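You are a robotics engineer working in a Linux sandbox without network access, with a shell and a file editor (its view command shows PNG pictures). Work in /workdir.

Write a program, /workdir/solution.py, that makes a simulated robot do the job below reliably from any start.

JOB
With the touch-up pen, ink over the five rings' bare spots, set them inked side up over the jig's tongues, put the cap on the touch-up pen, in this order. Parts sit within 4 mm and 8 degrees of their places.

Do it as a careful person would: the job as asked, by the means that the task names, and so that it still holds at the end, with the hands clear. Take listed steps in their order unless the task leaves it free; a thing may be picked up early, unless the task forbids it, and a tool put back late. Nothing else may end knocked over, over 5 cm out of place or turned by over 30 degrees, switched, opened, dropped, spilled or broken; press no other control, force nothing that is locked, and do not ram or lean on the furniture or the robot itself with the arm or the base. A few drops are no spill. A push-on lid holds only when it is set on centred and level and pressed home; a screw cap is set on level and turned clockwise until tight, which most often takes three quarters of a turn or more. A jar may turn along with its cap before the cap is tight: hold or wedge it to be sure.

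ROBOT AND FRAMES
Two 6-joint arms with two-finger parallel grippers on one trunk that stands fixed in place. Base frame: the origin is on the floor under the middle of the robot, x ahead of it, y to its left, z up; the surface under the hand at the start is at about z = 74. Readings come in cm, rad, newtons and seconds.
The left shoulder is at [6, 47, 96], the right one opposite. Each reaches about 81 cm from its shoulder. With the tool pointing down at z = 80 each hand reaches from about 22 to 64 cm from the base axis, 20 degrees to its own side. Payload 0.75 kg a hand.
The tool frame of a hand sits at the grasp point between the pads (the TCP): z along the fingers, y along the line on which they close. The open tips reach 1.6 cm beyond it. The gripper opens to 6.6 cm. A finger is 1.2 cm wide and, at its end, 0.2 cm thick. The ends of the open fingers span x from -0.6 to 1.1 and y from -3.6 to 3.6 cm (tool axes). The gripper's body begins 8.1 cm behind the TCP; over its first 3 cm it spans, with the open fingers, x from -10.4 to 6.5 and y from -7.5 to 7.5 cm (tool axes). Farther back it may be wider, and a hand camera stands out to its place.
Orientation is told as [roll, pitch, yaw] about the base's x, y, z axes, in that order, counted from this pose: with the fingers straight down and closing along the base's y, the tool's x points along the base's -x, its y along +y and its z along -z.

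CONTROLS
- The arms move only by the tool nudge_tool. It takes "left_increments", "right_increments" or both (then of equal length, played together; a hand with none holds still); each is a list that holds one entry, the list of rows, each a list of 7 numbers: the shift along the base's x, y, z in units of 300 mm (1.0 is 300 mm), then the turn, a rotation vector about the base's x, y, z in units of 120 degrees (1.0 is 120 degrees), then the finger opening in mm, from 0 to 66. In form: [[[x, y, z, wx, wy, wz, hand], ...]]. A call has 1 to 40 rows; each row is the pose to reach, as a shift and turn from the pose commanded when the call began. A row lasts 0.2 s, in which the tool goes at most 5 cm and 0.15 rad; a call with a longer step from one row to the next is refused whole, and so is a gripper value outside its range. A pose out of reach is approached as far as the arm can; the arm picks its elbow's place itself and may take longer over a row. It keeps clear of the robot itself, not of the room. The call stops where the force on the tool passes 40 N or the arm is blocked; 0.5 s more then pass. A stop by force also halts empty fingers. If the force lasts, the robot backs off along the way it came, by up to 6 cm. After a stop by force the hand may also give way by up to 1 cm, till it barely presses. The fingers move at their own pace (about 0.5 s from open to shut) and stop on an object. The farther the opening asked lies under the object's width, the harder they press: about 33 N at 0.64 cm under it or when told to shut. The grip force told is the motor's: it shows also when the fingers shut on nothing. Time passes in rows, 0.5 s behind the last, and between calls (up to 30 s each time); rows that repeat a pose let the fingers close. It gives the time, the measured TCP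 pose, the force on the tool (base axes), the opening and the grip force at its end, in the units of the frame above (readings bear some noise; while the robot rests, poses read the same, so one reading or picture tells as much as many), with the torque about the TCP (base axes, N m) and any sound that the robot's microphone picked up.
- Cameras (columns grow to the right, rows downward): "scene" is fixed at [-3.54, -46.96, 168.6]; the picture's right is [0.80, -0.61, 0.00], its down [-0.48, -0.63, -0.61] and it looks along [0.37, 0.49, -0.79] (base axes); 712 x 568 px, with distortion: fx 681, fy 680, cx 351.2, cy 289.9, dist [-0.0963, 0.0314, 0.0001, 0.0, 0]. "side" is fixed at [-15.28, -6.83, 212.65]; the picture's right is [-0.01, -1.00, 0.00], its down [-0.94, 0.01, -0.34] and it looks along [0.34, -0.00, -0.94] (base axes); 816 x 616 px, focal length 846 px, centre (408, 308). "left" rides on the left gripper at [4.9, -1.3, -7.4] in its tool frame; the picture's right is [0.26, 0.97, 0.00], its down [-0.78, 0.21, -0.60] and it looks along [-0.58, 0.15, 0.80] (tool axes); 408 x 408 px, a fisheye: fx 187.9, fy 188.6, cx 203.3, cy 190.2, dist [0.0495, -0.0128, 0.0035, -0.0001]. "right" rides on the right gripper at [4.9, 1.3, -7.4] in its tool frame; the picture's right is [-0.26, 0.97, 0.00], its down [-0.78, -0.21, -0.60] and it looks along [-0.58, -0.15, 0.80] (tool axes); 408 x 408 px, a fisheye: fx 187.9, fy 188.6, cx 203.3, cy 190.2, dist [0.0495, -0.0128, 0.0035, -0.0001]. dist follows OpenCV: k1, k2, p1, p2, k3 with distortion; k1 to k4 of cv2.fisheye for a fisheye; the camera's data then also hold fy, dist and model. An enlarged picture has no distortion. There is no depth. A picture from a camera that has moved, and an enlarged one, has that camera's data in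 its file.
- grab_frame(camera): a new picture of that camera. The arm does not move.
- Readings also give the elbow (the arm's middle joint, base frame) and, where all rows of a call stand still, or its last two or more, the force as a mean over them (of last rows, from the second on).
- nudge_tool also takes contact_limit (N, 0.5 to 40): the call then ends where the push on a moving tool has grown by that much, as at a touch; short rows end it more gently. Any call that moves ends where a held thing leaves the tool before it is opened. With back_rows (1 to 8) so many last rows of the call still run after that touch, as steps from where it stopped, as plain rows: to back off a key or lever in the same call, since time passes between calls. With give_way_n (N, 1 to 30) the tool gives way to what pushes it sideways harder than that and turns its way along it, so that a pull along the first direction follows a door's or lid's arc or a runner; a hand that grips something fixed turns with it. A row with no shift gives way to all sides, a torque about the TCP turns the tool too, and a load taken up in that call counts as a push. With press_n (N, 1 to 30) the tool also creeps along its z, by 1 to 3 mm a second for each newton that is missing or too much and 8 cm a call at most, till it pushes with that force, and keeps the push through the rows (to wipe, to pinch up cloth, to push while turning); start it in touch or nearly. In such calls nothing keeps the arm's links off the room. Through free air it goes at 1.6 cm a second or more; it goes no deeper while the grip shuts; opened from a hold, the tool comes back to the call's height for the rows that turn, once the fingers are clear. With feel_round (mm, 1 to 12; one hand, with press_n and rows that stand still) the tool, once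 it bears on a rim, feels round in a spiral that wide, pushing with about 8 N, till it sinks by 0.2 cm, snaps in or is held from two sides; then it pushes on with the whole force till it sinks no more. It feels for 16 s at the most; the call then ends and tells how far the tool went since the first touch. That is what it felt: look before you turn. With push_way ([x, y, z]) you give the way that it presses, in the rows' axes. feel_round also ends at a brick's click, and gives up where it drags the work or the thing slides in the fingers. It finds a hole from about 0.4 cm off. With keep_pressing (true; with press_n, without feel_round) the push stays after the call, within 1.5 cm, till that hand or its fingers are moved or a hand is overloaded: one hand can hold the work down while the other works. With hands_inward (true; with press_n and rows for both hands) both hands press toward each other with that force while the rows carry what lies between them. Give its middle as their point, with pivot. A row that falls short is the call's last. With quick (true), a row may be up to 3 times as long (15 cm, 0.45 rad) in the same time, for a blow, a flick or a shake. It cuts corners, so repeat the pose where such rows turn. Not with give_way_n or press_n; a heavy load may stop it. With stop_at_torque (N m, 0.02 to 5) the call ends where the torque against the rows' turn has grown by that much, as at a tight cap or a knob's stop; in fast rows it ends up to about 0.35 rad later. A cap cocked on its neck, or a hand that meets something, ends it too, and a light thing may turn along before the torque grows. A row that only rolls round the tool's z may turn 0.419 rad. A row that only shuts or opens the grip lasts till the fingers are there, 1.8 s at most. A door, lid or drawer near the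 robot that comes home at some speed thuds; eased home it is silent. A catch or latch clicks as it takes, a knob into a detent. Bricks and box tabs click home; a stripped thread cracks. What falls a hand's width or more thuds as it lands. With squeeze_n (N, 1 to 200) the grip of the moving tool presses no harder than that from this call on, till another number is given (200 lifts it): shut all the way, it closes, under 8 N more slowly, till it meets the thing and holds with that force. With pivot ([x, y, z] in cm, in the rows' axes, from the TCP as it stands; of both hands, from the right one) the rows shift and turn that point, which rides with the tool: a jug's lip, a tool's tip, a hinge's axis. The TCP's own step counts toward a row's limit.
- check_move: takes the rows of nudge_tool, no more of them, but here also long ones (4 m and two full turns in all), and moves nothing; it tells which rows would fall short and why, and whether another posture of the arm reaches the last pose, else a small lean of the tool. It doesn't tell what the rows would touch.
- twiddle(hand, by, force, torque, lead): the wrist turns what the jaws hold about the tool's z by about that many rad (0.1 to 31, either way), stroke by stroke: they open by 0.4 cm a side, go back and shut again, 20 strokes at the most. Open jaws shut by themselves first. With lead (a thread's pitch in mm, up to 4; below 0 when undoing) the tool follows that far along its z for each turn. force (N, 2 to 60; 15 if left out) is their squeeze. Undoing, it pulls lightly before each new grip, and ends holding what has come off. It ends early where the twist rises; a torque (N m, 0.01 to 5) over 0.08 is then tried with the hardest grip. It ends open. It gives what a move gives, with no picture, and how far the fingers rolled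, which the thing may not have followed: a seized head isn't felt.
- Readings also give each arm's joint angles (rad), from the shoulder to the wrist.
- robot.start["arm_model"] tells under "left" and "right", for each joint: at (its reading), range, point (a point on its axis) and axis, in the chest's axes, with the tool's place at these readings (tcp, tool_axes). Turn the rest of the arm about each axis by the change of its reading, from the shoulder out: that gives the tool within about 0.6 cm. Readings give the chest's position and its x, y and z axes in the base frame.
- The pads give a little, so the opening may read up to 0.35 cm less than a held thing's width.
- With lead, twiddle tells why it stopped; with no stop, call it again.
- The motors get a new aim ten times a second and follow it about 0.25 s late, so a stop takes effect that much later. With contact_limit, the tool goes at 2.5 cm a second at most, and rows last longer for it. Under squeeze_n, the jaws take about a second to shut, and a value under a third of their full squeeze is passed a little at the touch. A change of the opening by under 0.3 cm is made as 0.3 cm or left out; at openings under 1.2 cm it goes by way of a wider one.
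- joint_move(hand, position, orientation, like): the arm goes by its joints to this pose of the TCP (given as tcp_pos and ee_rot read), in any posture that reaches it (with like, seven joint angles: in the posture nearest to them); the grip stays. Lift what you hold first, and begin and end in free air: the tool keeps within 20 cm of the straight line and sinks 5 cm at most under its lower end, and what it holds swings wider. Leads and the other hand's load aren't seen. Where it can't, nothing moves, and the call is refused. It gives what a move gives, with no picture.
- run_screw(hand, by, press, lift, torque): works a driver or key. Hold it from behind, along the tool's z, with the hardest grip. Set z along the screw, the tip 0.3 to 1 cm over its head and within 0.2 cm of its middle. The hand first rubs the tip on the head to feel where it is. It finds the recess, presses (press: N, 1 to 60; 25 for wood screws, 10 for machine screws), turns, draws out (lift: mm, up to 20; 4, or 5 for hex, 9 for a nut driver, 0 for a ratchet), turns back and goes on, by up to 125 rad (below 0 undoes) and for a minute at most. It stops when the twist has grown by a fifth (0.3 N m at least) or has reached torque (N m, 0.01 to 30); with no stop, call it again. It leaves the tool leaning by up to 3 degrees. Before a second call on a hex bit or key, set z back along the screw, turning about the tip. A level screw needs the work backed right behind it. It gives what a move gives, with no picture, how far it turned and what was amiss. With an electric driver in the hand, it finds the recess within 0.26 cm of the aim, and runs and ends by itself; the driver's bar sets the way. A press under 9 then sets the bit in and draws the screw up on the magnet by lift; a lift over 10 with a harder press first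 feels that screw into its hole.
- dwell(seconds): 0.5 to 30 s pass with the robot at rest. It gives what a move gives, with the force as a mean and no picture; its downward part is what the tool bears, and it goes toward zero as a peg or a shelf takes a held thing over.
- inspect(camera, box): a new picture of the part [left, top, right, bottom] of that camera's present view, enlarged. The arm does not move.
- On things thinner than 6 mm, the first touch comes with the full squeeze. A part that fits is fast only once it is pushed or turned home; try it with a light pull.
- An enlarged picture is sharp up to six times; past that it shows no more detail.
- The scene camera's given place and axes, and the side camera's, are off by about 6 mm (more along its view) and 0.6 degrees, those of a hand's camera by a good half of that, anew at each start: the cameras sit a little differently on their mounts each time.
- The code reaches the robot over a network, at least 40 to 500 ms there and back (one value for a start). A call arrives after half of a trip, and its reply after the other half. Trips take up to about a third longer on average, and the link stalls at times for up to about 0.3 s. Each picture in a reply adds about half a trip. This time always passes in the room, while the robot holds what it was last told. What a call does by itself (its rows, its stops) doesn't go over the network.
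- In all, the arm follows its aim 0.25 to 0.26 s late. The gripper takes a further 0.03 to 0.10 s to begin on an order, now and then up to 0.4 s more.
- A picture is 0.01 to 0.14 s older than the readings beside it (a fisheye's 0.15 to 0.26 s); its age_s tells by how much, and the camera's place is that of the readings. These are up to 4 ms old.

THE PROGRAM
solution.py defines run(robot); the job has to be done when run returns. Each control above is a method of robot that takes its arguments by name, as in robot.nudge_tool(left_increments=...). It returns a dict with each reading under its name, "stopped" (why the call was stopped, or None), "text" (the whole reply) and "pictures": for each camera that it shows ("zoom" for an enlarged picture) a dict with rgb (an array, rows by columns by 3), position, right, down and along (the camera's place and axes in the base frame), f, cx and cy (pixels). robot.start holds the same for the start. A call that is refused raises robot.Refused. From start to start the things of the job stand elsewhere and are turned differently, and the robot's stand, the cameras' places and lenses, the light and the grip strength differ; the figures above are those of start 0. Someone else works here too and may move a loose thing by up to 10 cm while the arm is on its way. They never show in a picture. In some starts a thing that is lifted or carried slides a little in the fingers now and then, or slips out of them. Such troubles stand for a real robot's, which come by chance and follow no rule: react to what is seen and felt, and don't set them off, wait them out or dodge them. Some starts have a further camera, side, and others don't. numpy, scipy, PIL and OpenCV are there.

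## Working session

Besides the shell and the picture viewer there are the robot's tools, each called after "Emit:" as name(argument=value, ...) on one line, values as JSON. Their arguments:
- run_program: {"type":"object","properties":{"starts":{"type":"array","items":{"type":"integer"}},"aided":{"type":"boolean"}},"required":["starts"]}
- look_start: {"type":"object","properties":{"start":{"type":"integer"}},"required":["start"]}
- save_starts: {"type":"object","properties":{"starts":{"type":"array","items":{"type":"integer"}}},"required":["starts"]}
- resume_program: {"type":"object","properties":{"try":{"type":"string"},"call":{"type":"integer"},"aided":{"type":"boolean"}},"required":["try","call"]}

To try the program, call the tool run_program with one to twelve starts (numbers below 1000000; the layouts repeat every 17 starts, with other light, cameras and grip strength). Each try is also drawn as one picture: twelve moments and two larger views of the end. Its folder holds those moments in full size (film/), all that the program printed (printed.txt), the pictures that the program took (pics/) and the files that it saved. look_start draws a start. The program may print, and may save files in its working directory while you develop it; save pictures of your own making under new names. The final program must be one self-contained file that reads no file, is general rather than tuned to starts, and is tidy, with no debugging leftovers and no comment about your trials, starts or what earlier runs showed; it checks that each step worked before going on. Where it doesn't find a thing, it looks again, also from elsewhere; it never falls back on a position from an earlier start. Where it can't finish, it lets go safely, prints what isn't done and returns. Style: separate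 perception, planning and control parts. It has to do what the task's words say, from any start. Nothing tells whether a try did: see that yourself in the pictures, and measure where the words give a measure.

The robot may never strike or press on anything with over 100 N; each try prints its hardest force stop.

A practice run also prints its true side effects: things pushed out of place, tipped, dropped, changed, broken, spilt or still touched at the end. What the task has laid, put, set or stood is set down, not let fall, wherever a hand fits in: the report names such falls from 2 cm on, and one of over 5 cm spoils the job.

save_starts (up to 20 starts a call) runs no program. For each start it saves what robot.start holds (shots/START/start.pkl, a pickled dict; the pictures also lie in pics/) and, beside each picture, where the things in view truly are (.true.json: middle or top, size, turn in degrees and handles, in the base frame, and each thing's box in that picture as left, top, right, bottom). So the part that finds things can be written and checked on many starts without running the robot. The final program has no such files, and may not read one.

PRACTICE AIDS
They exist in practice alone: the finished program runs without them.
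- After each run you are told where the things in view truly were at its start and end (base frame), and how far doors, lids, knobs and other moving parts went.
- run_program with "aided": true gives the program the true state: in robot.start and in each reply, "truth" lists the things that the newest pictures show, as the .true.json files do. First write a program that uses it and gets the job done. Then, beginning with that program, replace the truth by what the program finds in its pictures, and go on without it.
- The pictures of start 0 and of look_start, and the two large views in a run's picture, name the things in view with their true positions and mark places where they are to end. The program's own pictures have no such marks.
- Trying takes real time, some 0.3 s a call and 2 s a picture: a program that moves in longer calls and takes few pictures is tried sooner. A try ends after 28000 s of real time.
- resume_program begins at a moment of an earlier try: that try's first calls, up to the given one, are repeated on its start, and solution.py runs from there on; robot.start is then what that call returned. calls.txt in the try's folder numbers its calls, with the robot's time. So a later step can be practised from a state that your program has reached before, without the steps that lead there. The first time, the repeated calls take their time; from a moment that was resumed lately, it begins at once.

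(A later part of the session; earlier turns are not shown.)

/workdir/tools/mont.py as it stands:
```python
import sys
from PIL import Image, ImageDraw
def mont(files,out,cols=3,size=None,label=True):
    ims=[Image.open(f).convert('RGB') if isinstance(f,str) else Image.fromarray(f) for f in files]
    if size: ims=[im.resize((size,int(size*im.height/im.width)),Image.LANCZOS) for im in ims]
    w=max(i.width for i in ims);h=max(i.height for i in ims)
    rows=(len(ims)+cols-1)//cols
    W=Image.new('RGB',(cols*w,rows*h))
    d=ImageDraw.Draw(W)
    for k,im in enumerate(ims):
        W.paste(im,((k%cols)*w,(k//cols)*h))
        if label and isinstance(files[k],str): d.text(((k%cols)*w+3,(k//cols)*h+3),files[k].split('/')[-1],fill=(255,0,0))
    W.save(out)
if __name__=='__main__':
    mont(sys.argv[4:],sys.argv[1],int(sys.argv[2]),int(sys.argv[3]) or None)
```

```bash
cd /workdir; cat src/d_control.py; cat tools/dev.py; cat tools/exp.py
```

```text
from c_planning import *  # DEV


# ======================================================================================
# Control
# ======================================================================================

def note(*a): open('notes.txt','a').write(' '.join(str(x) for x in a)+'\n')  # DEV
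class Trouble(Exception):
    """A step did not work."""


class Arm:
    """One arm: friction-compensated moves, the gripper and the hand camera."""

    OPEN = 66.0
    COUNT = 0.0015
    PECKS = np.array([rot_z(2.4 * k) @ (0.075 * np.sqrt(k), 0, 0) for k in range(12)])

    def __init__(self, robot, hand, room):
        start = robot.start
        self.robot, self.hand = robot, hand
        self.chain = Chain(start["arm_model"][hand], np.array(start["chest position"], float))
        self.heard = ""
        self.note(start)
        self.lens = start["pictures"][hand]
        self.model = Calibration(self.chain, inverse(self.read_pose) @ given_camera(self.lens))
        self.commanded, self.aim = self.read_pose, self.q
        self.heading = np.zeros(6)
        self.lag_error = np.zeros(6)
        self.opening = self.OPEN
        self.planner = Planner(room, self.model)
        self.side = 1 if hand == "left" else -1
        self.load = None
        self.parked = self.calibrated = False

    def note(self, reply):
        def get(name):
            return np.array(reply[f"{self.hand}_{name}"], float)

        self.reply = reply  # DEV
        self.q, self.pictured = self.chain.angles(get("joint angles")), None
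        self.width = float(get("gripper_width"))
        self.force = get("wrist_force")
        self.heard += str(reply.get("heard", ""))
        axes = Rotation.from_euler("xyz", get("ee_rot")).as_matrix() @ tool_axes(0, 0)
        self.read_pose = pose(get("tcp_pos"), axes)

    def note_creep(self, picture):
        """Follow the joints' creep from picture to picture; these tell a pose but no angles."""
        now = self.chain.solve(given_camera(picture) @ inverse(self.model.given_mount))
        if now is not None and self.pictured is not None:
            self.q = self.q + wrap(now - self.pictured)
        self.pictured = now

    @property
    def tool(self):
        return self.model.tool(self.q)

    def lag(self, q, heading):
        """Reading minus command of each joint after a move in the given directions."""
        wrist = self.chain.links(q)[1]
        stretch = np.linalg.norm((wrist - self.chain.shoulder)[:2]) / 60
        rising = np.array([-2.5, 7 * stretch, -1, -0.5, -4.5, -4])
        falling = np.array([2.5, 15 + 35 * stretch, 12, 4, 5.5, 3])
        return (rising + falling + heading * (rising - falling)) / 2000 + self.lag_error

    def send(self, aims, **options):
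        """Play joint aims as rows; raises Trouble if the arm is stopped on the way."""
        poses, last, self.parked = [], self.aim, False
        for aim in aims:
            step = difference(self.chain.forward(aim), self.chain.forward(last))
            count = int(max(np.linalg.norm(step[:3]) / 4.4, np.linalg.norm(step[3:]) / 0.13)) + 1
            poses += [self.chain.forward(q) for q in np.linspace(last, aim, count + 1)[1:]]
            last = aim
        while poses:
            steps = [difference(p, self.commanded) for p in poses[:40]]
            steps = list(itertools.takewhile(lambda s: np.linalg.norm(s[3:]) < 2.0, steps))
            rows = [[*(s[:3] / 30).tolist(), *(s[3:] / np.radians(120)).tolist(), self.opening]
                    for s in steps]
            try:
                reply = self.robot.nudge_tool(**{f"{self.hand}_increments": [rows]}, **options)
            except self.robot.Refused as refusal:
                self.aim = self.chain.solve(self.commanded)
                raise Trouble(f"a move of the {self.hand} arm was refused: {refusal}") from None
            self.note(reply)
            if reply["stopped"]:
                self.commanded, self.aim, self.heading = self.read_pose, self.q, np.zeros(6)
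                raise Trouble(f"the {self.hand} arm was stopped: {reply['stopped']}")
            self.commanded, poses = poses[len(rows) - 1], poses[len(rows):]
        self.aim = last

    def follow(self, path, learn=True, hold=0, **options):
        """Move so that the joints read the path's angles, one entry a row."""
        aims, start = [], self.q
        anchor, heading = self.q, self.heading
        lag = np.where(heading == 0, self.lag(self.q, 0), self.q - self.aim)
        for q in path:
            moving = np.abs(q - anchor) > 0.8 * self.COUNT
            turned = moving & (np.sign(q - anchor) != heading)
            heading = np.where(moving, np.sign(q - anchor), heading)
            far = np.abs(q - start) > 0.06
            lag = np.where(turned | (far & moving), self.lag(q, heading), lag)
            anchor = np.where(moving, q, anchor)
            aim = q - lag
            aim[2] = max(aim[2], self.chain.bend + 0.08)
            aims.append(aim)
        self.send(aims + aims[-1:] * hold, **options)
        self.heading = heading
        if learn:
            moved = (self.q - start) * heading > 1.5 * self.COUNT
            stuck = (path[-1] - self.q) * heading > self.COUNT
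            error = np.clip(self.q - self.aim - self.lag(self.q, heading), -0.02, 0.02)
            self.lag_error += 0.7 * error * (moved | stuck)

    def angles_for(self, tool):
        q = self.model.solve(tool)
        if q is None:
            raise Trouble(f"a pose is out of the {self.hand} arm's reach")
        return q

    def glide(self, waypoints, pace=3.0, **options):
        """Move by joints through the waypoints, easing in and out; pace is in cm a row."""
        points = np.array([self.q] + list(waypoints))
        lengths = np.abs(np.diff(points, axis=0) * LEVERS).max(1) + 1e-6
        marks = np.r_[0, np.cumsum(lengths)]
        count = int(np.ceil(marks[-1] / pace))
        speed = np.minimum(np.minimum(np.arange(count + 2), np.arange(count + 2)[::-1]) + 1, 3)
        gone = np.cumsum(speed) / speed.sum() * marks[-1]
        self.follow(np.stack([np.interp(gone, marks, column) for column in points.T], 1), **options)

    def line(self, tool, pace=1.5, **options):
        """Move the tool in a straight line."""
        now = self.tool
        step = difference(tool, now)
        count = int(np.linalg.norm(step[:3])) + 1
        self.glide([self.angles_for(nudged(now, step * k / count)) for k in range(1, count + 1)],
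                   pace, **options)

    def travel(self, tool):
        """Go to a pose by a way that keeps clear of everything known."""
        way = None if tool is None else self.planner.route(self.q, self.angles_for(tool), 10 * self.width, self.load)
        if way is None:
            raise Trouble(f"the {self.hand} arm has no clear way")
        self.glide(way, hold=1)

    def rise(self):
        """Go up till the fingers and their load are clear, and inward if the reach asks for it."""
        height = self.planner.headroom(self.tool, self.load)
        q = self.planner.lifted(self.tool, self.tool[2, 3] + height)
        if height > 0.2 and q is not None:
            self.line(self.model.tool(q), 0.9)

    def park(self):
        if not self.parked:
            self.travel(pose((29, 52 * self.side, 104), tool_axes(0.2 * self.side, 0)))
            self.parked = True

    def inch(self, point, shift, twist=0.0, upright=False):
        """Move a point of the tool frame by a few mm, and turn the tool a little about the vertical.

        The elbow rests, unless the tool is to sink without tilting, and the shoulder rises only if
        the shift does: their dead bands are wide. A joint that turns round crosses most of its
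        dead band at once.
        """
        here = self.tool @ pose(point)
        slopes = np.stack([difference(self.model.tool(self.q + 1e-4 * e) @ pose(point), here) for e in np.eye(6)], 1) / 1e-4
        sinking = np.linalg.solve(slopes, np.eye(6)[2] * shift[2]) if upright else np.zeros(6)
        for ease, axes in (([0.5, 1, 0, 1, 1, 0], 3), ([0.5, 0, 0, 1, 1, 0], 2)):
            step = sinking + ease * (np.linalg.pinv(slopes[:axes] * ease) @ (shift - slopes[:3] @ sinking)[:axes])
            if step[1] >= 0 or shift[2] > 0:
                break
        if twist:
            step[5] = (twist - slopes[5] @ step) / slopes[5, 5]
        step /= max(1, np.abs(step).max() / 0.04)
        heading = np.where(np.abs(step) > 0.3 * self.COUNT, np.sign(step), self.heading)
        band = self.lag(self.q, -1) - self.lag(self.q, 1)
        self.send([self.aim + step + 0.35 * band * (heading - self.heading)])
        self.heading = heading

    def settle(self, tool, tolerance=0.06, point=(0, 0, 0), height=0.15, twist=0.02, tries=14):
        """Correct until a point of the tool frame is where the given tool pose puts it."""
        for _ in range(tries):
            miss = apply(tool, point) - apply(self.tool, point)
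            askew = difference(tool, self.tool)[3:]
            miss[2] *= abs(miss[2]) > height
            if np.linalg.norm(miss) > 0.6 or np.linalg.norm(askew) > 0.04:
                goal = self.angles_for(tool)
                self.follow([np.where(np.abs(goal - self.q) > 2 * self.COUNT, goal, self.q)])
            elif np.linalg.norm(miss) > tolerance or abs(askew[2]) > twist:
                self.inch(point, 0.7 * miss, 0.7 * askew[2] * (abs(askew[2]) > twist / 2))
            else:
                return True
        return False

    def lower(self, point, goal, firm, step=0.12, upright=False):
        """Lower a point of the tool frame toward a goal, steering it; True if firm newtons hold it up first.

        The force is counted from what the joints' friction reads while the tool sinks freely.
        """
        t0=self.tool  # DEV
        free = [self.force[2] if self.heading[1] > 0 else self.force[2] + 5]
        for _ in range(60):
            before = apply(self.tool, point)
            miss = goal - before
            if miss[2] > -0.03:
                return False
            depth = np.clip(-miss[2], 0.06, step)
            self.inch(point, np.r_[0.6 * miss[:2] * (np.linalg.norm(miss[:2]) > 0.04), -depth], upright=upright)
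            push = self.force[2] - max(np.median(free[-7:]), 1.0)
            note('      low',np.round(10*(apply(self.tool,point)-goal),1),self.force[2],np.round(np.degrees(difference(self.tool,t0)[3:]),1))  # DEV
            if before[2] - apply(self.tool, point)[2] > 0.6 * depth and push < 2 * firm:
                free.append(self.force[2])
            elif push > firm:
                break
        return True

    def insert(self, tool, point, slack):
        """Sink a point of the tool frame to within slack of where the given tool pose puts it.

        Where an edge holds it up, it lifts and tries again a little aside. False if none of that helps.
        """
        for aside in self.PECKS:
            aim = shifted(tool, aside)
            left = apply(self.tool, point)[2] - apply(tool, point)[2]
            if aside.any():
                self.line(raised(aim, left + 0.5))
            self.lower(point, apply(aim, point) - min(slack, 0.3) * UP, 3.0, 0.14, True)
            note('  peck',np.round(10*(apply(self.tool,point)-apply(tool,point)),1),self.force)  # DEV
            if apply(self.tool, point)[2] < apply(tool, point)[2] + slack:
                return True
        return False

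    def press(self, force):
        """Push straight down until something snaps in or the force is read; then ease off.

        It steers against the joints' give.
        """
        goal, rest = self.tool, self.aim
        for _ in range(30):
            snapped = "snap" in self.heard
            step = 0.8 * difference(goal, self.tool)
            step[2] = -0.12
            self.send([self.aim + self.angles_for(nudged(self.tool, step)) - self.q] * 3)
            note('   press',np.round(10*difference(self.tool,goal)*[1,1,1,5.7,5.7,5.7],1),self.force,self.heard)  # DEV
            if snapped or self.force[2] > force:
                break
        self.send(np.linspace(self.aim, rest, 6)[1:])

    def grip(self, opening, rows=3, **options):
        self.opening = float(np.clip(opening, 0, self.OPEN))
        self.send([self.aim] * rows, **options)

    def view_of(self, picture):
        return View(picture, self.q, self.tool, self.model.mount, self.width)

    def look(self, points=None, margin=6):
        """A new picture: the whole view, or one enlarged round the given points."""
        if points is None:
            reply = self.robot.grab_frame(camera=self.hand)
            picture = reply["pictures"][self.hand]
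        else:
            pixels = self.view_of(self.lens).project(points)
            size = self.lens["rgb"].shape[0]
            half = np.clip(np.ptp(pixels, axis=0).max() / 2 + margin, 30, size / 2 - 1)
            middle = np.clip((pixels.min(0) + pixels.max(0)) / 2, half, size - half)
            box = [int(round(v)) for v in (*(middle - half), *(middle + half))]
            reply = self.robot.inspect(camera=self.hand, box=box)
            picture = reply["pictures"]["zoom"]
        self.note_creep(picture)
        self.last_truth = reply.get("truth")  # DEV
        return self.view_of(picture)
"""dev helpers on top of src"""
import sys,pickle; sys.path[:0]=['/workdir/src','/workdir/tools']
from e_job import *
import d_control
from PIL import Image
np.set_printoptions(precision=2,suppress=True,linewidth=170)
D=np.radians
LOG=[]
def keep(v,tag,**kw):
    LOG.append(dict(tag=tag,view=pack(v),**kw)); return v
def pack(v):
    d=dict(v.__dict__); d['rgb']=v.rgb.astype(np.uint8); d.pop('grey'); return d
def unpack(d):
    v=View.__new__(View); v.__dict__.update(d); v.__dict__.pop('eye',None); v.mount=inverse(v.tool)@v.camera; v.rgb=d['rgb'].astype(np.float32); v.grey=v.rgb.mean(2); return v
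def save(**kw): pickle.dump(dict(log=LOG,**kw),open('log.pkl','wb'))
def load(run):
    d=pickle.load(open(f'/workdir/runs/{run}/log.pkl','rb'))
    for e in d['log']: e['view']=unpack(e['view'])
    return d
def truth(r,name): return [t for t in r['truth'] if t['name']==name]
def draw(v,pts=None,scale=1.5,gamma=1,pts2=None,mask=False,text=None):
    im=np.clip(255*(v.rgb/255)**gamma,0,255).astype(np.uint8)
    if mask: im[v.clear==0]=im[v.clear==0]*[1,.5,.5]+[0,0,60]
    im=cv2.resize(im,None,fx=scale,fy=scale,interpolation=cv2.INTER_CUBIC)
    for P,c in((pts,(255,0,0)),(pts2,(0,255,0))):
        if P is not None and len(P):
            for u in np.clip(v.project(np.atleast_2d(P)),-999,999): cv2.circle(im,(int(u[0]*scale*16-8),int(u[1]*scale*16-8)),14,c,-1,cv2.LINE_AA,4)
    if text: cv2.putText(im,text,(4,14),0,.45,(255,0,255),1,cv2.LINE_AA)
    return im
def cube(c,h): return np.array(c)+np.array(list(itertools.product((-1,1),repeat=3)))*h
def aim_cam(arm,eye,yaw,tilt):
    T=pose((0,0,0),tool_axes(yaw,tilt)); return shifted(T,np.array(eye)-(T@arm.model.mount)[:3,3])
def calibrate(arm,jig):
    s=1 if arm.hand=='left' else -1
    for yaw,tilt,back,h,dy in ((20,10,16,28,4),(55,20,16,26,8),(-10,20,16,24,10),(10,35,14,20,6),(35,5,8,26,10),(85,12,8,25,12),(-30,10,10,28,14),(45,35,12,17,0),(20,15,10,18,12),(60,25,14,20,-4)):
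        yaw=-s*D(yaw); c=jig[:3,3]+[0,s*dy,0]
        for k in range(14):
            T=aim_cam(arm,c-np.array([np.cos(yaw),np.sin(yaw),0])*back+[-k*.5,s*k*1.5,h],yaw,D(tilt)); q=arm.model.solve(T)
            if q is not None and q[2]>.55 and q[4]>.35 and T[0,3]<jig[0,3]+2: break
        else: print('no view'); continue
        arm.glide([q],hold=1); v=keep(arm.look(),'cal',hand=arm.hand)
        first=len(arm.model.sightings)<3
        f=Jig.fit(v,jig,np.r_[[3]*3,[.1]*3] if first else np.r_[[.4]*3,[.015]*3],(20,14,10,6,4,2.5,2) if first else (8,4,2.5,2))
        if f.score>.7: arm.model.learn_jig(arm.q,f.pose,f.covariance)
def dump_arms(*arms,name='arms.pkl',**kw):
    out=[]
    for a in arms: d=dict(a.__dict__); d.pop('robot'); d.pop('reply',None); out.append(d)
    pickle.dump((out,kw),open(name,'wb'))
def load_arms(robot,run):
    out,kw=pickle.load(open(f'/workdir/runs/{run}/arms.pkl','rb')); A=[]
    for d in out: a=Arm.__new__(Arm); a.__dict__.update(d); a.robot=robot; A.append(a)
    return A,kw
def triangulate(obs):
    A=np.zeros((3,3));b=np.zeros(3)
    for v,uv in obs:
        r=v.rays(np.array(uv,float)); M=np.eye(3)-np.outer(r,r); A+=M; b+=M@v.eye
    X=np.linalg.solve(A,b); return X,[np.round(v.project(X)-uv,1) for v,uv in obs]

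import traceback,time,builtins
NOTES=[]
def note(*a):
    open('notes.txt','a').write(' '.join(str(x) for x in a)+'\n')
_look=Arm.look
def look(self,*a,**k):
    v=_look(self,*a,**k); f=sys._getframe(1); names=[]
    while f and len(names)<3: names.append(f.f_code.co_name); f=f.f_back
    keep(v,'/'.join(names[::-1]),hand=self.hand,truth=self.last_truth,t=self.reply.get('time_s')); return v
Arm.look=look
def dump_job(job,name='job.pkl'):
    rs=[(a.robot,a.reply) for a in job.arms]
    for a in job.arms: a.robot=None; a.reply={}
    pickle.dump(job,open(name,'wb'))
    for a,r in zip(job.arms,rs): a.robot,a.reply=r
def load_job(robot,run,name='job.pkl'):
    job=pickle.load(open(f'/workdir/runs/{run}/{name}','rb'))
    for a in job.arms:
        a.robot=robot; a.pictured=None; a.heard=''
        if a.lag_error.ndim==2: a.lag_error=a.lag_error.mean(0)
    return job
def ring_truth(ts): return [flat_pose(*t['centre'][:2],D(t['yaw']+90))@pose((-.2,0,0)) for t in ts if t['name']=='coated ring']

from mont import mont
IMS=[]
def trace(self,v,ring,area):
    g=np.stack(np.meshgrid(np.linspace(-.5,.5,80),np.linspace(.5,-.5,80),[0]),-1)[:,:,0]+ring.spot
    im=np.clip(v.warp(v.rgb,apply(ring.pose,g))*1.3,0,255).astype(np.uint8)
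    cv2.putText(im,'%d %.1f'%(ring.tongue,100*area),(2,10),0,.35,(255,0,255),1,cv2.LINE_AA); IMS.append(im)
    note('ring',ring.tongue,'area %.2f'%(100*area),'t',self.arm.reply['time_s'])
PenWork.trace=trace
def runner(go):
    def run(robot):
        try: go(robot)
        finally:
            save(start=robot.start)
            if IMS: mont(IMS,'m.png',12)
    return run

JOBS=[]
def log(self,step):
    arm=max(self.arms,key=lambda a:a.reply.get('time_s',0))
    note('STEP',step[0].__name__,*[r.tongue for r in step[1:]],'t',arm.reply.get('time_s'),'look',len(LOG))
    JOBS[:]=[self]
    if step[0].__name__!='survey' and not os.path.exists('survey.pkl'): dump_job(self,'survey.pkl')
import os
Job.log=log
from dev import *
@runner
def run(robot):
    job=load_job(robot,'025_start0','survey.pkl'); room=job.room
    for a in job.arms: a.reply={}
    pen=PenWork(room,job.lookout,job.arms[1])
    for step in (pen.take_to_ink,pen.put_back,pen.take_to_cap,pen.cap,pen.put_back):
        note('STEP',step.__name__); step()
```

```bash
cd /workdir; sed -n 320,362p src/e_job.py; cat src/c_planning.py
```

```text
        """Look whether the pen stands in its hole."""
        return Holder.holds(self.sight_holder(), self.room.holder, Holder.HOLE - self.kind.END, (11, 13.5))

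    def put_back(self):
        """Stand the pen in its hole. A capped one keeps its heading, so that the clip finds its slot."""
        room, foot = self.room, Holder.HOLE - self.kind.END
        if self.kind is Pen:
            self.plan_heading(self.grip, [foot], self.heading)
        self.aim_at(Holder.HOLE * (1, 1, 0) + Holder.HIGH * UP)
        if not self.arm.insert(self.upright(foot), apply(self.grip, self.kind.WIDEST), 1.2):
            raise Trouble("the pen did not go into its hole")
        self.let_go()
        room.pen_stands = True
        if not self.stands():
            self.lost, room.pen_place = True, room.holder
            raise Trouble("the pen does not stand in its holder")

    def cap(self):
        """Push the pen into the cap, which stands open end up in its socket, till it snaps home."""
        arm = self.arm
        if self.kind is Pen:
            self.plan_heading(self.grip, [Holder.HOLE, self.CAP_HOME], self.heading)
        self.aim_at(Holder.SOCKET + (Holder.CAP_LENGTH if self.kind is Pen else Holder.LOW - Holder.SOCKET[2]) * UP)
        arm.heard = ""
        if not arm.insert(self.upright(self.CAP_HOME), self.end, 0.6):
            raise Trouble("the pen did not go into its cap")
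        tool = arm.tool
        arm.press(24)
        self.presses += 1
        if "snap" in arm.heard:
            self.kind, self.capped = CappedPen, True
        arm.line(raised(tool, 7.0), 0.9)
        self.look(kinds=[Pen, CappedPen])
        self.capped = self.kind is CappedPen and (self.capped or self.presses > 1)
        if not self.capped:
            raise Trouble("the cap did not snap home")

    def find_again(self):
        """Find a pen that has left the fingers."""
        arm, room = self.arm, self.room
        arm.opening = 44.0
        self.lookout.close_view(arm, room.holder, Holder.CORNERS, 30, 0.5)
        room.pen_stands = self.stands()
from b_perception import *  # DEV


# ======================================================================================
# Planning
# ======================================================================================

@dataclass(eq=False)
class Part:
    """What is known of one ring. It counts as inked when a later look has confirmed the first."""
    pose: np.ndarray
    spot: np.ndarray = None
    tongue: int = None
    lost: bool = False
    staged: bool = False
    clean_looks: int = 0
    seated: bool = False
    failed_grips: list = field(default_factory=list)

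    @property
    def inked(self):
        return self.clean_looks >= 2


@dataclass(eq=False)
class Room:
    """What is known of the things on the table."""
    jig: np.ndarray = None
    holder: np.ndarray = None
    pen_stands: bool = True
    pen_place: np.ndarray = None
    rings: list = field(default_factory=list)

    def seat(self, tongue):
        return self.jig @ pose(Jig.TONGUES[tongue] + Jig.REST * UP)

    def open_table(self, place):
        """Whether a loose thing can lie there, and not just seem to in a picture of what stands behind."""
        x, y, _ = apply(inverse(self.jig), place[:3, 3])
        on_jig = abs(x) < Jig.HALF[0] and abs(y) < Jig.HALF[1]
        return not on_jig and -56 < y < 54 and x < (18 if abs(y) > Jig.HALF[1] else 9)

    def boxes(self):
        """Obstacles as (name, frame, low corner, high corner)."""
        base = np.eye(4)
        boxes = [("table", base, (0, -200, 0), (200, 200, TABLE)),
                 ("platform", base, (-30, -66, 0), (17.5, 66, 84))]
        if self.holder is None:
            boxes.append(("unseen", base, (0, -200, 0), (200, 200, TABLE + Pen.LENGTH + 2)))
        else:
            boxes += [("holder", self.holder, *block) for block in Holder.BLOCKS]
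            boxes.append(("holder", self.holder, Holder.SOCKET - (1, 1, 0), Holder.SOCKET + (1, 1, 4.2)))
            if self.pen_stands:
                boxes.append(("pen", self.holder, Holder.HOLE - (1.4, 1.4, 0), Holder.HOLE + (1.4, 1.4, 15)))
        if self.jig is None:
            return boxes + [("behind", base, (56, -200, 0), (200, 200, 102))]
        row = np.array([1.0, Jig.TONGUES[0, 1] + Jig.SHOULDER[1], Jig.TOP[2]])
        boxes += [("jig", self.jig, (*-Jig.HALF, 0), (*Jig.HALF, Jig.HEIGHT)),
                  ("jig", self.jig, row * (-1, -1, 0), row),
                  ("behind", self.jig @ pose((5.5, 0, 0), rot_y(0.34)), (0, -26, 0), (20, 35, 29)),
                  ("behind", self.jig, (14, -200, 0), (200, 200, 9)),
                  ("behind", self.jig, (-60, 54, 0), (200, 200, 18))]
        return boxes + [(ring, ring.pose, Ring.CORNERS[0], Ring.CORNERS[-1]) for ring in self.rings]


def body_points():
    """Points on the surfaces of the gripper's rail, slides, core and two camera brackets."""
    points = []
    for low, high in (((-2.4, -7.6, -11.2), (2.4, 7.6, -7.6)), ((-2.4, -6.4, -7.6), (3.2, 6.4, -6.2)),
                      ((-4.0, -3.8, -20.0), (4.0, 3.8, -8.0)), ((-11.3, -2.5, -15.0), (-4.0, 2.5, -8.4)),
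                      ((4.0, -2.8, -10.0), (6.5, 2.8, -7.0))):
        lines = [np.linspace(a, b, int((b - a) / 2.6) + 2) for a, b in zip(low, high)]
        grid = np.stack(np.meshgrid(*lines, indexing="ij"), -1)
        shell = np.ones(grid.shape[:3], bool)
        shell[1:-1, 1:-1, 1:-1] = False
        points.append(grid[shell])
    return np.concatenate(points)


def finger_points(opening):
    slices = np.stack([finger_corners(opening, side).reshape(3, 4, 3) for side in (-1, 1)], 1)
    return np.concatenate([np.linspace(slices[0], slices[1], 6), slices[2:]]).reshape(-1, 3)


def ring_points(grip):
    return apply(grip, [(x, y, 0) for x in (-1.6, 0.15, 1.9) for y in (-2.7, -0.9, 0.9, 2.7)])


def pen_points(grip):
    return apply(grip, [(x, y, z) for x, y in box_corners((-0.5, -0.5), (0.5, 0.5)) for z in range(-1, 15, 2)])


def pen_pose(point, grip, heading, lean=0.0):
    """The tool pose that has the nib's end at a point and the pen leaning so far from upright."""
    axes = tool_axes(heading, Pen.lean(grip) + lean)
    return pose(point - axes @ grip[:3, 3], axes)


def ring_grips():
    """Ways to hold a ring, as (cost, the ring's pose in the tool frame, the opening to come in with)."""
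    grips = []
    for quarter, degrees in itertools.product(range(4), (-12, 0, 15, 28, 38, 47)):
        axes = tool_axes(quarter * np.pi / 2, np.radians(degrees))
        bite = Fingers.TIPS + (np.clip(degrees / 20, -1, 1) * 0.45, 0, 0)
        lowest = min((axes @ (x, 0, Fingers.REACH))[2] for x in (Fingers.BACK, Fingers.FRONT))
        position = np.r_[(0.165 if quarter % 2 else 0.1, 0) - (axes @ bite)[:2], -lowest]
        cost = ((degrees - 5) / 32)**2 + (0 if quarter % 2 else 0.3)
        grips.append((cost, inverse(pose(position, axes)), 52.0 if quarter % 2 else 66.0))
    return grips


HEADINGS = np.radians(np.arange(-180, 180, 12))


class Planner:
    """Chooses tool poses and ways between them for one arm."""

    BODY = body_points()
    GRIPS = ring_grips()

    def __init__(self, room, model):
        self.room, self.model = room, model

    def strain(self, tool):
        """How awkward a pose is for the arm; infinite if it can't be held safely."""
        q = self.model.solve(tool)
        if q is None:
            return np.inf
        low, high = self.model.chain.limits.T
        if np.any((q < low + 0.04) | (q > high - 0.04)) or q[2] < 0.42 or q[4] < 0.25 or abs(q[3]) > 1.9:
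            return np.inf
        terms = np.array([max(q[1] - high[1] + 0.16, 0) / 0.08, max(0.85 - q[2], q[2] - 2.3, 0) / 0.3,
                          q[3] / 2, max(0.6 - q[4], 0) / 0.25, q[5] / 3])
        return terms @ terms

    def gauge(self, opening, load=None, touching=()):
        """A function that tells each obstacle's spare distance from the arm at given angles.

        Fingers and load may touch what is named in touching.
        """
        boxes = [box for box in self.room.boxes() if not (box[0] == "pen" and "pen" in touching)]
        names = [box[0] for box in boxes]
        frames, low, high = (np.array([box[k] for box in boxes], float) for k in (1, 2, 3))
        fine = finger_points(opening / 10) if load is None else np.r_[finger_points(opening / 10), load]
        hand = np.r_[fine, self.BODY]
        pads = np.tile(np.r_[[0.25] * len(fine), [0.9] * len(self.BODY), [5.0] * 9], (len(boxes), 1))
        pads[[name in touching for name in names], :len(fine)] = -np.inf

        def spare(q):
            elbow, wrist, tool = self.model.chain.links(q + self.model.values[:6])
            points = np.r_[apply(tool, hand), np.linspace(elbow, wrist, 9)] + self.model.values[6:9]
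            local = (points - frames[:, None, :3, 3]) @ frames[:, :3, :3]
            out = np.maximum(low[:, None] - local, local - high[:, None])
            return (np.linalg.norm(np.maximum(out, 0), axis=2) + np.minimum(out.max(2), 0) - pads).min(1)

        return spare, np.array([name == "behind" for name in names])

    def crowding(self, tool, gauge):
        """Cost of being near things; what stands behind the jig is only roughly known."""
        spare, rough = gauge
        room = spare(self.model.solve(tool))
        if room[~rough].min() < 0:
            return np.inf
        return 0.6 * np.maximum(1.2 - room[~rough], 0).max() + 0.8 * np.maximum(1 - room[rough], 0).max()

    def choose(self, options, opening, load=None, touching=()):
        """Of the options (cost, tool poses that must all be possible), the best and its whole cost."""
        gauge = self.gauge(opening, load, touching)
        rough = [cost + max(self.strain(tool) for tool in tools) for cost, tools in options]
        best, choice = np.inf, None
        for k in np.argsort(rough):
            if rough[k] >= best:
                break
            cost = rough[k] + max(self.crowding(tool, gauge) for tool in options[k][1])
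            if cost < best:
                best, choice = cost, options[k][1]
        return best, choice

    def lifted(self, tool, height):
        """Joint angles for the tool at no less than a height, drawn in if the reach asks for it."""
        inward = unit((self.model.chain.shoulder - tool[:3, 3]) * (1, 1, 0))
        for step in range(8):
            q = self.model.solve(shifted(raised(tool, max(height - tool[2, 3], 0)), step * inward))
            if q is not None and q[2] > 0.4 and abs(q[3]) < 2.0:
                return q
        return None

    def headroom(self, tool, load):
        """How far the tool has to rise for its fingers and load to be over what stands near."""
        room, top = self.room, Jig.TOP[2]
        if room.holder is None or room.pen_stands and distance(tool, room.holder @ pose(Holder.HOLE)) < 5:
            top = Pen.LENGTH + 2
        elif distance(tool, room.holder) < 9:
            top = Holder.HIGH
        lowest = apply(tool, finger_points(6.6) if load is None else np.r_[finger_points(6.6), load])[:, 2].min()
        return max(TABLE + top + 1 - lowest, 0)

    def route(self, start, goal, opening, load=None):
        """Joint waypoints to the goal: the lowest way that keeps clear, or else the clearest."""
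        spare, _ = self.gauge(opening, load)
        needed = np.minimum(np.minimum(spare(start), spare(goal)) - 0.3, 2.2)
        tools = [self.model.tool(q) for q in (start, goal)]
        top = max(tool[2, 3] for tool in tools)
        ways = [[goal]]
        for height in top + np.array([0, 3, 6, 10, 15, 20, 26]):
            ends = [self.lifted(tool, height) for tool in tools]
            if height < 115 and all(q is not None for q in ends):
                middle = self.model.tool(np.mean(ends, axis=0))
                inward = unit((self.model.chain.shoulder - middle[:3, 3]) * (1, 1, 0))
                bend = self.lifted(shifted(middle, 8 * inward), height)
                ways += [[*ends, goal]] + ([] if bend is None else [[ends[0], bend, ends[1], goal]])
        best, choice = -np.inf, None
        for way in ways:
            samples = [q for a, b in zip([start] + way, way)
                       for q in np.linspace(a, b, int(np.abs((b - a) * LEVERS).max() / 1.5) + 2)]
            margin = min((spare(q) - needed).min() for q in samples)
            if margin >= 0:
                return way
            if margin > best:
                best, choice = margin, way
        return choice if best > -1.5 else None

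    def overlook(self, target, heading, tilt, back, height):
        """The possible tool pose nearest to one whose camera stands so far back and above a target."""
        axes = tool_axes(heading, tilt)
        eye = target + rot_z(heading) @ (-back, 0, height)
        inward = unit((self.model.chain.shoulder - eye) * (1, 1, 0))
        options = [(0.3 * abs(step) + 0.3 * rise, [pose(eye + step * inward + rise * UP - axes @ self.model.mount[:3, 3], axes)])
                   for step in np.arange(-4, 22, 2) for rise in (0, 3, 6, 10)]
        _, tools = self.choose(options, 66.0)
        return tools and tools[0]

    def viewpoint(self, target, away, opening, load=None, slant=0.0):
        """Cost and tool pose for looking at a point from about that far and that slant from above."""
        ahead = -0.1 if load is None else 0.2
        options = []
        for yaw, tilt, far in itertools.product(HEADINGS, np.radians([0, 15, 30, 45]), away * np.array([1, 1.3, 1.7])):
            axes = tool_axes(yaw, tilt)
            local = self.model.mount[:3, 3] + far * np.array([np.sin(ahead), 0, np.cos(ahead)])
            cost = ((tilt - ahead - slant) / 0.5)**2 + 2 * (far / away - 1)
            options.append((cost, [pose(target - axes @ local, axes)]))
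        cost, tools = self.choose(options, opening, load)
        return cost, tools and tools[0]

    def nib_on(self, ring, grip):
        """Cost and tool pose that stand the pen, held with this grip, on a ring's place."""
        options = []
        for yaw, lean in itertools.product(HEADINGS, np.radians([0, 10, 20])):
            tool = pen_pose(ring[:3, 3] + Ring.THICK * UP, grip, yaw, lean)
            options.append(((lean / 0.15)**2, [tool, raised(tool, 3.0), shifted(tool, rot_z(yaw) @ (2.5, 0, 2))]))
        cost, tools = self.choose(options, 12.0, pen_points(grip), ("table", *self.room.rings))
        return cost, tools and tools[0]

    def pen_heading(self, grip, feet, liked=None):
        """Cost and heading, from the holder's, with which the pen can go in and out at these feet."""
        options, holder = [], self.room.holder
        for yaw in HEADINGS if liked is None else liked + HEADINGS:
            tools = [pen_pose(apply(holder, foot), grip, yaw_of(holder) + yaw) for foot in feet]
            cost = 0 if liked is None else (wrap(yaw - liked) / 0.2)**2
            options.append((cost, tools + [raised(tool, 8.5) for tool in tools] + [tools[0] @ pose((0, 0, -8))]))
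        cost, tools = self.choose(options, 44.0, None, ("pen",))
        return cost, tools and wrap(np.arctan2(-tools[0][0, 1], tools[0][1, 1]) - yaw_of(holder))

    def ring_at(self, place, grip, opening, touching, leans=(0,)):
        """Cost and tool pose that have a ring, held with this grip, at a place."""
        options = []
        axis = unit(np.cross(UP, self.model.chain.shoulder - place[:3, 3]))
        for lean in np.radians(leans):
            tool = nudged(place, np.r_[0, 0, 0, lean * axis]) @ inverse(grip)
            options.append(((lean / 0.08)**2, [tool, raised(tool, 3.0)]))
        cost, tools = self.choose(options, opening, None, touching)
        return cost, tools and tools[0]

    def ring_costs(self, place, touching, leans=(0,)):
        """The cost of each grip on a ring at a place."""
        return np.array([cost / 2 + self.ring_at(place, grip, opening, touching, leans)[0]
                         for cost, grip, opening in self.GRIPS])


def stroke_over(points, outward):
    """The two ends of a pen stroke along a bare patch; it runs outward, where the nib lightens."""
    middle = points.mean(0)
    along = np.r_[np.linalg.eigh(np.cov(points[:, :2].T))[1][:, 1], 0]
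    along *= np.sign(along @ outward) or 1
    reach = (points - middle) @ along
    return middle + along * min(reach.min() + 0.12, 0), middle + along * max(reach.max() - 0.06, 0.04)


def free_places(room, ring):
    """Level poses on the open table before the jig, with a cost for being near other things."""
    places = []
    for x, y in itertools.product((-8.5, -11.5, -15, -18.5), range(-45, 46, 3)):
        place = room.jig @ pose((x, y, 0))
        gap = min([distance(place, other.pose) for other in room.rings if other is not ring and not other.seated]
                  + [distance(place, room.holder) - 4.5])
        if place[0, 3] > 24 and gap > 6.8:
            places += [(0.3 * max(10 - gap, 0), place @ pose(axes=rot_z(k * np.pi / 4))) for k in range(8)]
    return places


def plan_carry(room, planners, ring, pen_planner=None):
    """The next carry of a ring, as (planner, grip number, place or None for its tongue).

    Without pen_planner the ring goes straight to its tongue if one grip suits both places; else
    it goes to a place from which it can. With pen_planner that place is one that the pen reaches.
    """
    shunned = 2.0 * np.bincount(ring.failed_grips, minlength=len(Planner.GRIPS)) if ring.failed_grips else 0
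    here = [p.ring_costs(ring.pose, ("table", ring)) + shunned for p in planners]
    seat = [p.ring_costs(room.seat(ring.tongue), ("jig",), SEAT_LEANS) for p in planners]
    plans = []
    if pen_planner is None:
        plans = [(a[k] + b[k], p, k, None) for p, a, b in zip(planners, here, seat) for k in range(len(a))]

    def cheapest(costs, place):
        """Rough best (cost, planner, grip number) for handling the ring at a place as well."""
        return min(((c[k] + p.strain(place @ inverse(p.GRIPS[k][1])), p, k) for p, c in zip(planners, costs)
                    for k in np.argsort(c)[:5] if c[k] < np.inf), key=lambda e: e[0], default=(np.inf, None, None))

    if min((plan[0] for plan in plans), default=np.inf) > DETOUR:
        rough = []
        for crowded, place in free_places(room, ring):
            first, second = cheapest(here, place), cheapest(seat, place)
            onward = second[0]
            if pen_planner:
                stretch = np.linalg.norm((place[:3, 3] - pen_planner.model.chain.shoulder)[:2])
                onward = min(onward, DETOUR + 4) / 2 + max(stretch - 56, 0) / 3
            rough.append((crowded + first[0] + onward + distance(place, ring.pose) / 60, first, second, place))
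        rough = sorted((entry for entry in rough if entry[0] < np.inf), key=lambda entry: entry[0])
        for cost, (_, planner, k), (_, next_planner, next_k), place in rough:
            cost += planner.ring_at(place, *planner.GRIPS[k][1:], ("table", ring))[0]
            if pen_planner:
                cost += 3 * pen_planner.nib_on(place, PEN_GRIP)[0]
            else:
                cost += next_planner.ring_at(place, *planner.GRIPS[next_k][1:], ("table", ring))[0]
            if cost < np.inf:
                plans.append((cost + DETOUR, planner, k, place))
            if sum(plan[3] is not None for plan in plans) >= 12:
                break
    best = min(plans, key=lambda plan: plan[0], default=(np.inf,))
    return best[1:] if best[0] < np.inf else None


SEAT_LEANS = (0, 3, 6, 9)
DETOUR = 4.0
PEN_GRIP = Pen.in_fingers(np.radians(30), 8.4)
```

```bash
cd /workdir; sed -n 1,330p src/b_perception.py
```

```text
from a_geometry import *  # DEV


# ======================================================================================
# Perception
# ======================================================================================

def given_camera(picture):
    """The camera's pose as the robot reads it."""
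    axes = np.array([picture[name] for name in ("right", "down", "along")], float).T
    return pose(picture["position"], Rotation.from_matrix(axes).as_matrix())


def finger_corners(opening, side, margin=0.0):
    """Corners of a hull round one finger, in the tool frame."""
    slices = ((1.6 + margin, -0.3, 0.8, 0.2), (-3.3, -1.1, 3.0, 2.4), (-6.5, -1.3, 3.2, 2.6))
    return np.array([(x, side * (opening / 2 + y), z) for z, low, high, thick in slices
                     for x in (low - margin, high + margin) for y in (-margin, thick + margin)])


class View:
    """A hand camera's picture, whole or enlarged, and the pose it was taken from."""

    def __init__(self, picture, q, tool, mount, opening):
        self.rgb = picture["rgb"].astype(np.float32)
        self.grey = self.rgb.mean(2)
        self.focal = np.array([picture["f"], picture.get("fy", picture["f"])])
        self.centre = np.array([picture["cx"], picture["cy"]])
        self.fisheye = np.array(picture["dist"]) if picture.get("model") == "fisheye" else None
        self.q, self.tool, self.mount, self.opening = q, tool, mount, opening
        self.camera = tool @ mount
        self.clear = self.inside_lens()
        for side in (-1, 1):
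            tip, middle, root = apply(tool, finger_corners(opening, side, 0.12)).reshape(3, 4, 3)
            slices = np.r_[np.linspace(tip, middle, 5), [root]]
            for pair in zip(slices, slices[1:]):
                self.clear[self.cover(np.concatenate(pair))] = 0

    @property
    def eye(self):
        return self.camera[:3, 3]

    def seen_from(self, tool, mount=None):
        """The same picture with another idea of where it was taken."""
        view = copy.copy(self)
        view.tool, view.mount = tool, self.mount if mount is None else mount
        view.camera = tool @ view.mount
        return view

    def without(self, corners):
        """The same picture with the hull of some points left out."""
        view = copy.copy(self)
        view.clear = self.clear * ~self.cover(corners)
        return view

    def project(self, points):
        local = (np.asarray(points, float) - self.eye) @ self.camera[:3, :3]
        if self.fisheye is None:
            return local[..., :2] / np.maximum(local[..., 2:], 0.1) * self.focal + self.centre
        off = np.linalg.norm(local[..., :2], axis=-1)
        angle = np.minimum(np.arctan2(off, local[..., 2]), 1.7)
        radius = angle * np.polyval(np.r_[self.fisheye[::-1], 1], angle**2)
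        return local[..., :2] * (radius / (off + 1e-9))[..., None] * self.focal + self.centre

    def rays(self, pixels):
        xy = (np.asarray(pixels, float) - self.centre) / self.focal
        depth = np.ones(xy.shape[:-1] + (1,))
        if self.fisheye is not None:
            angle = radius = np.linalg.norm(xy, axis=-1, keepdims=True) + 1e-9
            for _ in range(6):
                angle = radius / np.polyval(np.r_[self.fisheye[::-1], 1], angle**2)
            xy, depth = xy * np.sin(angle) / radius, np.cos(angle)
        return unit(np.concatenate([xy, depth], -1)) @ self.camera[:3, :3].T

    def on_level(self, pixels, height):
        rays = self.rays(pixels)
        return self.eye + rays * (height - self.eye[2]) / np.minimum(rays[..., 2:], -1e-3)

    def cover(self, corners):
        """Which pixels the hull of some points covers."""
        mix = np.linspace(0, 1, 5)[:, None, None, None]
        pixels = self.project(mix * corners[:, None] + (1 - mix) * corners).reshape(-1, 2)
        hull = cv2.convexHull(np.clip(pixels, -4000, 4000).astype(np.int32))
        return cv2.fillConvexPoly(np.zeros(self.grey.shape, np.uint8), hull, 1) > 0

    def inside_lens(self):
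        """1 where the picture shows neither the lens's rim nor the gripper's body."""
        mask = np.pad(np.ones(np.array(self.grey.shape) - 6, np.uint8), 3)
        if self.fisheye is not None:
            v, u = np.indices(mask.shape)
            across, down = (u - self.centre[0]) / self.focal[0], (v - self.centre[1]) / self.focal[1]
            mask[(np.hypot(across, down) > 1.08) | (down > 0.7)] = 0
        return mask

    def sample(self, image, pixels, order=1):
        return map_coordinates(image, [pixels[..., 1] - 0.5, pixels[..., 0] - 0.5],
                               order=order, mode="nearest")

    def shows(self, points):
        return self.sample(self.clear, self.project(points), 0) > 0

    def warp(self, image, points):
        """The image at a grid of points in the room."""
        pixels = np.clip(self.project(points) - 0.5, -9999, 9999).astype(np.float32)
        return cv2.remap(image, pixels[..., 0], pixels[..., 1], cv2.INTER_LINEAR)


@dataclass
class Edges:
    """Points on a thing's visible edges, the edges' directions and their brighter sides."""
    points: np.ndarray
    along: np.ndarray
    bright: np.ndarray

    @staticmethod
    def line(a, b, count, bright, trim=0.15):
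        a, b = np.array(a, float), np.array(b, float)
        along = unit(b - a)
        points = np.linspace(a + trim * along, b - trim * along, count)
        return Edges(points, np.tile(along, (count, 1)), np.tile(np.array(bright, float), (count, 1)))

    @staticmethod
    def join(parts):
        return Edges(*(np.concatenate([getattr(p, name) for p in parts])
                       for name in ("points", "along", "bright")))

    def where(self, keep):
        return Edges(self.points[keep], self.along[keep], self.bright[keep])


@dataclass
class Fit:
    """A fitted pose, the share and number of its edges found in place, and how well they fit."""
    pose: np.ndarray
    score: float = 0.0
    count: int = 0
    misfit: float = np.inf
    covariance: np.ndarray = None


def behind_box(points, eye, low, high):
    """Which points a box hides from the eye."""
    sight = eye - points + 1e-9
    a, b = (np.array(low) - points) / sight, (np.array(high) - points) / sight
    enter, leave = np.minimum(a, b).max(1), np.maximum(a, b).min(1)
    return (enter < leave) & (leave > 0.004) & (enter < 1)


def find_edges(view, image, edges, place, width):
    """Search across each edge in view for the step in brightness that belongs to it."""
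    edges = edges.where(view.shows(apply(place, edges.points)))
    pixels = view.project(apply(place, edges.points))
    along = unit(view.project(apply(place, edges.points + 0.02 * edges.along)) - pixels)
    normal = np.stack([-along[:, 1], along[:, 0]], 1)
    toward = view.project(apply(place, edges.points + 0.02 * edges.bright)) - pixels
    sign = np.sign((toward * normal).sum(1))[:, None]
    steps = np.arange(-width - 2, width + 2.01, 0.5)
    line = pixels[:, None] + steps[:, None] * normal[:, None]
    profile = sum(view.sample(image, line + k * along[:, None]) for k in (-1.5, 0, 1.5)) / 3
    slope = 2 * gaussian_filter1d(profile, 1.6, axis=1, order=1, mode="nearest")
    slope = np.where(sign == 0, np.abs(slope), slope * sign) * view.sample(view.clear, line, 0)
    best = 3 + (slope * np.exp(-0.35 * (steps / width) ** 2))[:, 3:-3].argmax(1)
    index = np.arange(len(best))
    for _ in range(2):
        around = np.stack([slope[index, best + k] for k in (-1, 0, 1)], 1)
        best = np.clip(best + around.argmax(1) - 1, 1, len(steps) - 2)
    a, b, c = (slope[index, best + k] for k in (-1, 0, 1))
    offset = steps[best] + 0.5 * np.clip(0.5 * (a - c) / np.minimum(a - 2 * b + c, -1e-6), -1, 1)
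    return edges.points, pixels + offset[:, None] * normal, normal, b


def search_widths(view, place, slack):
    """Narrowing search widths in pixels for a thing that may be slack from its place."""
    pixels = slack * view.focal[0] / np.linalg.norm(view.eye - place[:3, 3])
    return [width for width in (32, 20, 12, 7, 4) if width < 1.3 * pixels] + [2.5, 2]


def align(views, outline, place, spread, widths, channel=lambda view: view.grey, weakest=2.5):
    """Move a thing's pose till its outline lies on the edges in the views.

    outline(eye, width) gives the edges as seen from a point of the thing's frame; spread
    says how far the pose may be off, per axis of nudged(); widths are search widths in pixels.
    """
    guess, spread = place, np.maximum(spread, 1e-6)
    for width in widths:
        found, expected = [], 0
        for view in views:
            edges = outline(apply(inverse(place), view.eye), width)
            points, pixels, normal, strength = find_edges(view, channel(view), edges, place, width)
            keep = strength > weakest
            found.append((view, points[keep], pixels[keep], normal[keep]))
            expected += len(points)
        if sum(len(f[1]) for f in found) < 12:
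            return Fit(guess)

        def misses(p):
            return np.concatenate([((view.project(apply(p, points)) - pixels) * normal).sum(1)
                                   for view, points, pixels, normal in found])

        scale = max(0.5, 0.2 * width)
        for _ in range(6):
            miss = misses(place)
            slopes = np.stack([misses(nudged(place, 1e-4 * e)) - miss for e in np.eye(6)], 1) / 1e-4
            weighted = slopes.T / (scale**2 + miss**2) / 4
            information = weighted @ slopes + np.diag(spread**-2.0)
            pull = weighted @ miss + difference(place, guess) / spread**2
            place = nudged(place, -np.linalg.solve(information, pull))
    miss = np.minimum(np.abs(misses(place)), width)
    good = int((miss < 0.5 * width).sum())
    misfit = (miss.sum() + width * (expected - len(miss))) / expected
    return Fit(place, good / expected, good, misfit, np.linalg.inv(information))


def search(view, image, shape, height, yaws, step, share=0.97):
    """Level poses at which a flat dark shape matches the picture, with their match, best first.

    shape(x, y) tells which points are dark and which are to be compared at all.
    """
    reach = 1.4 * (view.eye[2] - height)
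    low = np.maximum(view.eye[:2] - reach, WORK_AREA[0])
    high = np.minimum(view.eye[:2] + reach, WORK_AREA[1])
    if (high - low).min() < 8:
        return []
    x, y = np.meshgrid(np.arange(low[0], high[0], step), np.arange(low[1], high[1], step))
    grid = np.stack([x, y, np.full_like(x, height)], -1)
    valid = view.warp(view.clear.astype(np.float32), grid) > 0.99
    if valid.sum() < 200:
        return []
    blur = 0.4 * step * view.focal[0] / (view.eye[2] - height)
    flat = view.warp(cv2.GaussianBlur(image, (0, 0), blur), grid)
    dark = (1 - flat / np.percentile(flat[valid], 75)) * valid
    u, v = np.meshgrid(*[np.arange(-96, 97) * step] * 2)
    matches = []
    for yaw in yaws:
        inside, compared = shape(np.cos(yaw) * u + np.sin(yaw) * v, np.cos(yaw) * v - np.sin(yaw) * u)
        box = np.ix_(compared.any(1), compared.any(0))

        def total(picture, mask):
            return cv2.filter2D(picture.astype(np.float32), -1, mask[box].astype(np.float32),
                                borderType=cv2.BORDER_CONSTANT)

        count, ones = np.maximum(total(valid, compared), 1), total(valid, inside)
        mean = total(dark, compared) / count
        variance = np.maximum(total(dark**2, compared) - count * mean**2, 0) + count * 0.06**2
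        scale = np.sqrt(np.maximum(ones - ones**2 / count, 1) * variance)
        matches.append((total(dark, inside) - ones * mean) / scale * (count > share * compared.sum()))
    best, which = np.max(matches, 0), np.argmax(matches, 0)
    peaks = (best >= cv2.dilate(best, np.ones((21, 21)))) & (best > 0.45)
    found = [(m, flat_pose(*p[:2], yaws[k])) for m, p, k in zip(best[peaks], grid[peaks], which[peaks])]
    return sorted(found, key=lambda entry: -entry[0])


class Jig:
    """The drying jig. Its frame lies on the table: y along the plate, the label toward -x."""

    HALF = np.array([3.787, 20.525])
    HEIGHT, BEVEL = 0.695, 0.26
    LABEL = (-3.571, -2.249, 9.508)
    TONGUES = np.array([(0.145, 7.6 * k, 0.0) for k in (2, 1, 0, -1, -2)])
    TOP = np.array([0.511, 1.556, 3.016])
    SHOULDER = np.array([0.754, 1.801, 2.646])
    REST = 1.78

    @classmethod
    def outline(cls, eye, width):
        parts = []
        near, far, half = cls.LABEL
        for side in (-1, 1):
            for axis, count in ((0, 50), (1, 12)):
                angle = np.arctan2(cls.HALF[axis] - eye[axis] * side, eye[2])
                middle = cls.BEVEL if angle < 0 else cls.HEIGHT - cls.BEVEL
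                ends = np.full((2, 3), middle + cls.BEVEL * np.sin(angle))
                ends[:, axis] = side * (cls.HALF[axis] - cls.BEVEL * (1 - np.cos(angle)))
                ends[:, 1 - axis] = -cls.HALF[1 - axis], cls.HALF[1 - axis]
                parts.append(Edges.line(*ends, count, side * np.eye(3)[axis], 0.4))
            y, x = side * half, far if side > 0 else near
            parts.append(Edges.line((near, y, cls.HEIGHT), (far, y, cls.HEIGHT), 5, (0, -side, 0)))
            parts.append(Edges.line((x, -half, cls.HEIGHT), (x, half, cls.HEIGHT), 24, (-side, 0, 0)))
            for foot in cls.TONGUES if width < 5 else ():
                a, b = foot + cls.TOP * (side, side, 1), foot + cls.TOP * (side, -side, 1)
                parts.append(Edges.line(a, b, 7, (-side, 0, 0)))
                parts.append(Edges.line(a, foot + cls.TOP * (-side, side, 1), 4, (0, -side, 0)))
        edges = Edges.join(parts)
        hidden = np.zeros(len(edges.points), bool)
        for foot in cls.TONGUES:
            for size in (cls.TOP - 0.03, cls.SHOULDER - 0.08):
                hidden |= behind_box(edges.points, eye, foot - size * (1, 1, 0), foot + size)
        return edges.where(~hidden)

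    @classmethod
    def shape(cls, x, y):
        near, far, half = cls.LABEL
        label = (x > near) & (x < far) & (np.abs(y) < half)
        plate, surround = ((np.abs(x) < cls.HALF[0] + rim) & (np.abs(y) < cls.HALF[1] + rim) for rim in (0, 2))
        return plate & ~label, surround

    @classmethod
    def fit(cls, view, place, spread, widths):
        return align([view], cls.outline, place, spread, widths, lambda v: v.rgb[..., 0])

    @classmethod
    def detect(cls, view, guesses=()):
        """The best fit from the guesses and the likely places, for a camera that may be degrees off."""
        yaws = np.radians(np.arange(-30, 31, 3))
        found = search(view, view.rgb[..., 0], cls.shape, TABLE + cls.HEIGHT, yaws, 0.4, 0.8)
        fits = [cls.fit(view, place @ pose((0, slide, 0)), np.r_[[3] * 3, [0.1] * 3], (16, 10, 6, 4, 2.5, 2))
                for place in [*guesses, *(place for _, place in found[:2])] for slide in (0, -3.5, 3.5)]
        return max([Fit(None)] + [fit for fit in fits if fit.count > 100], key=lambda fit: fit.score)


class Fingers:
    """The open fingertips, in the tool frame."""

    BACK, FRONT, REACH = -0.23, 0.75, 1.6
    TIPS = np.array([(BACK + FRONT) / 2, 0, REACH])

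    @classmethod
    def locate(cls, view):
        """The tool's pose as the picture shows it."""
        def outline(eye, width):
            parts = []
            for side in (-1, 1):
                y = side * view.opening / 2
                back, front = np.array([cls.BACK, y, cls.REACH]), np.array([cls.FRONT, y, cls.REACH])
                outer = front + (0, side * 0.2, 0)
                parts += [Edges.line(back, front, 10, UP, 0.12),
                          Edges.line(back, back + (-0.19, 0, -1.0), 8, (-1, 0, 0)),
                          Edges.line(outer, outer + (0.18, side * 0.47, -1.0), 8, (1, 0, 0))]
            return Edges.join(parts)
```

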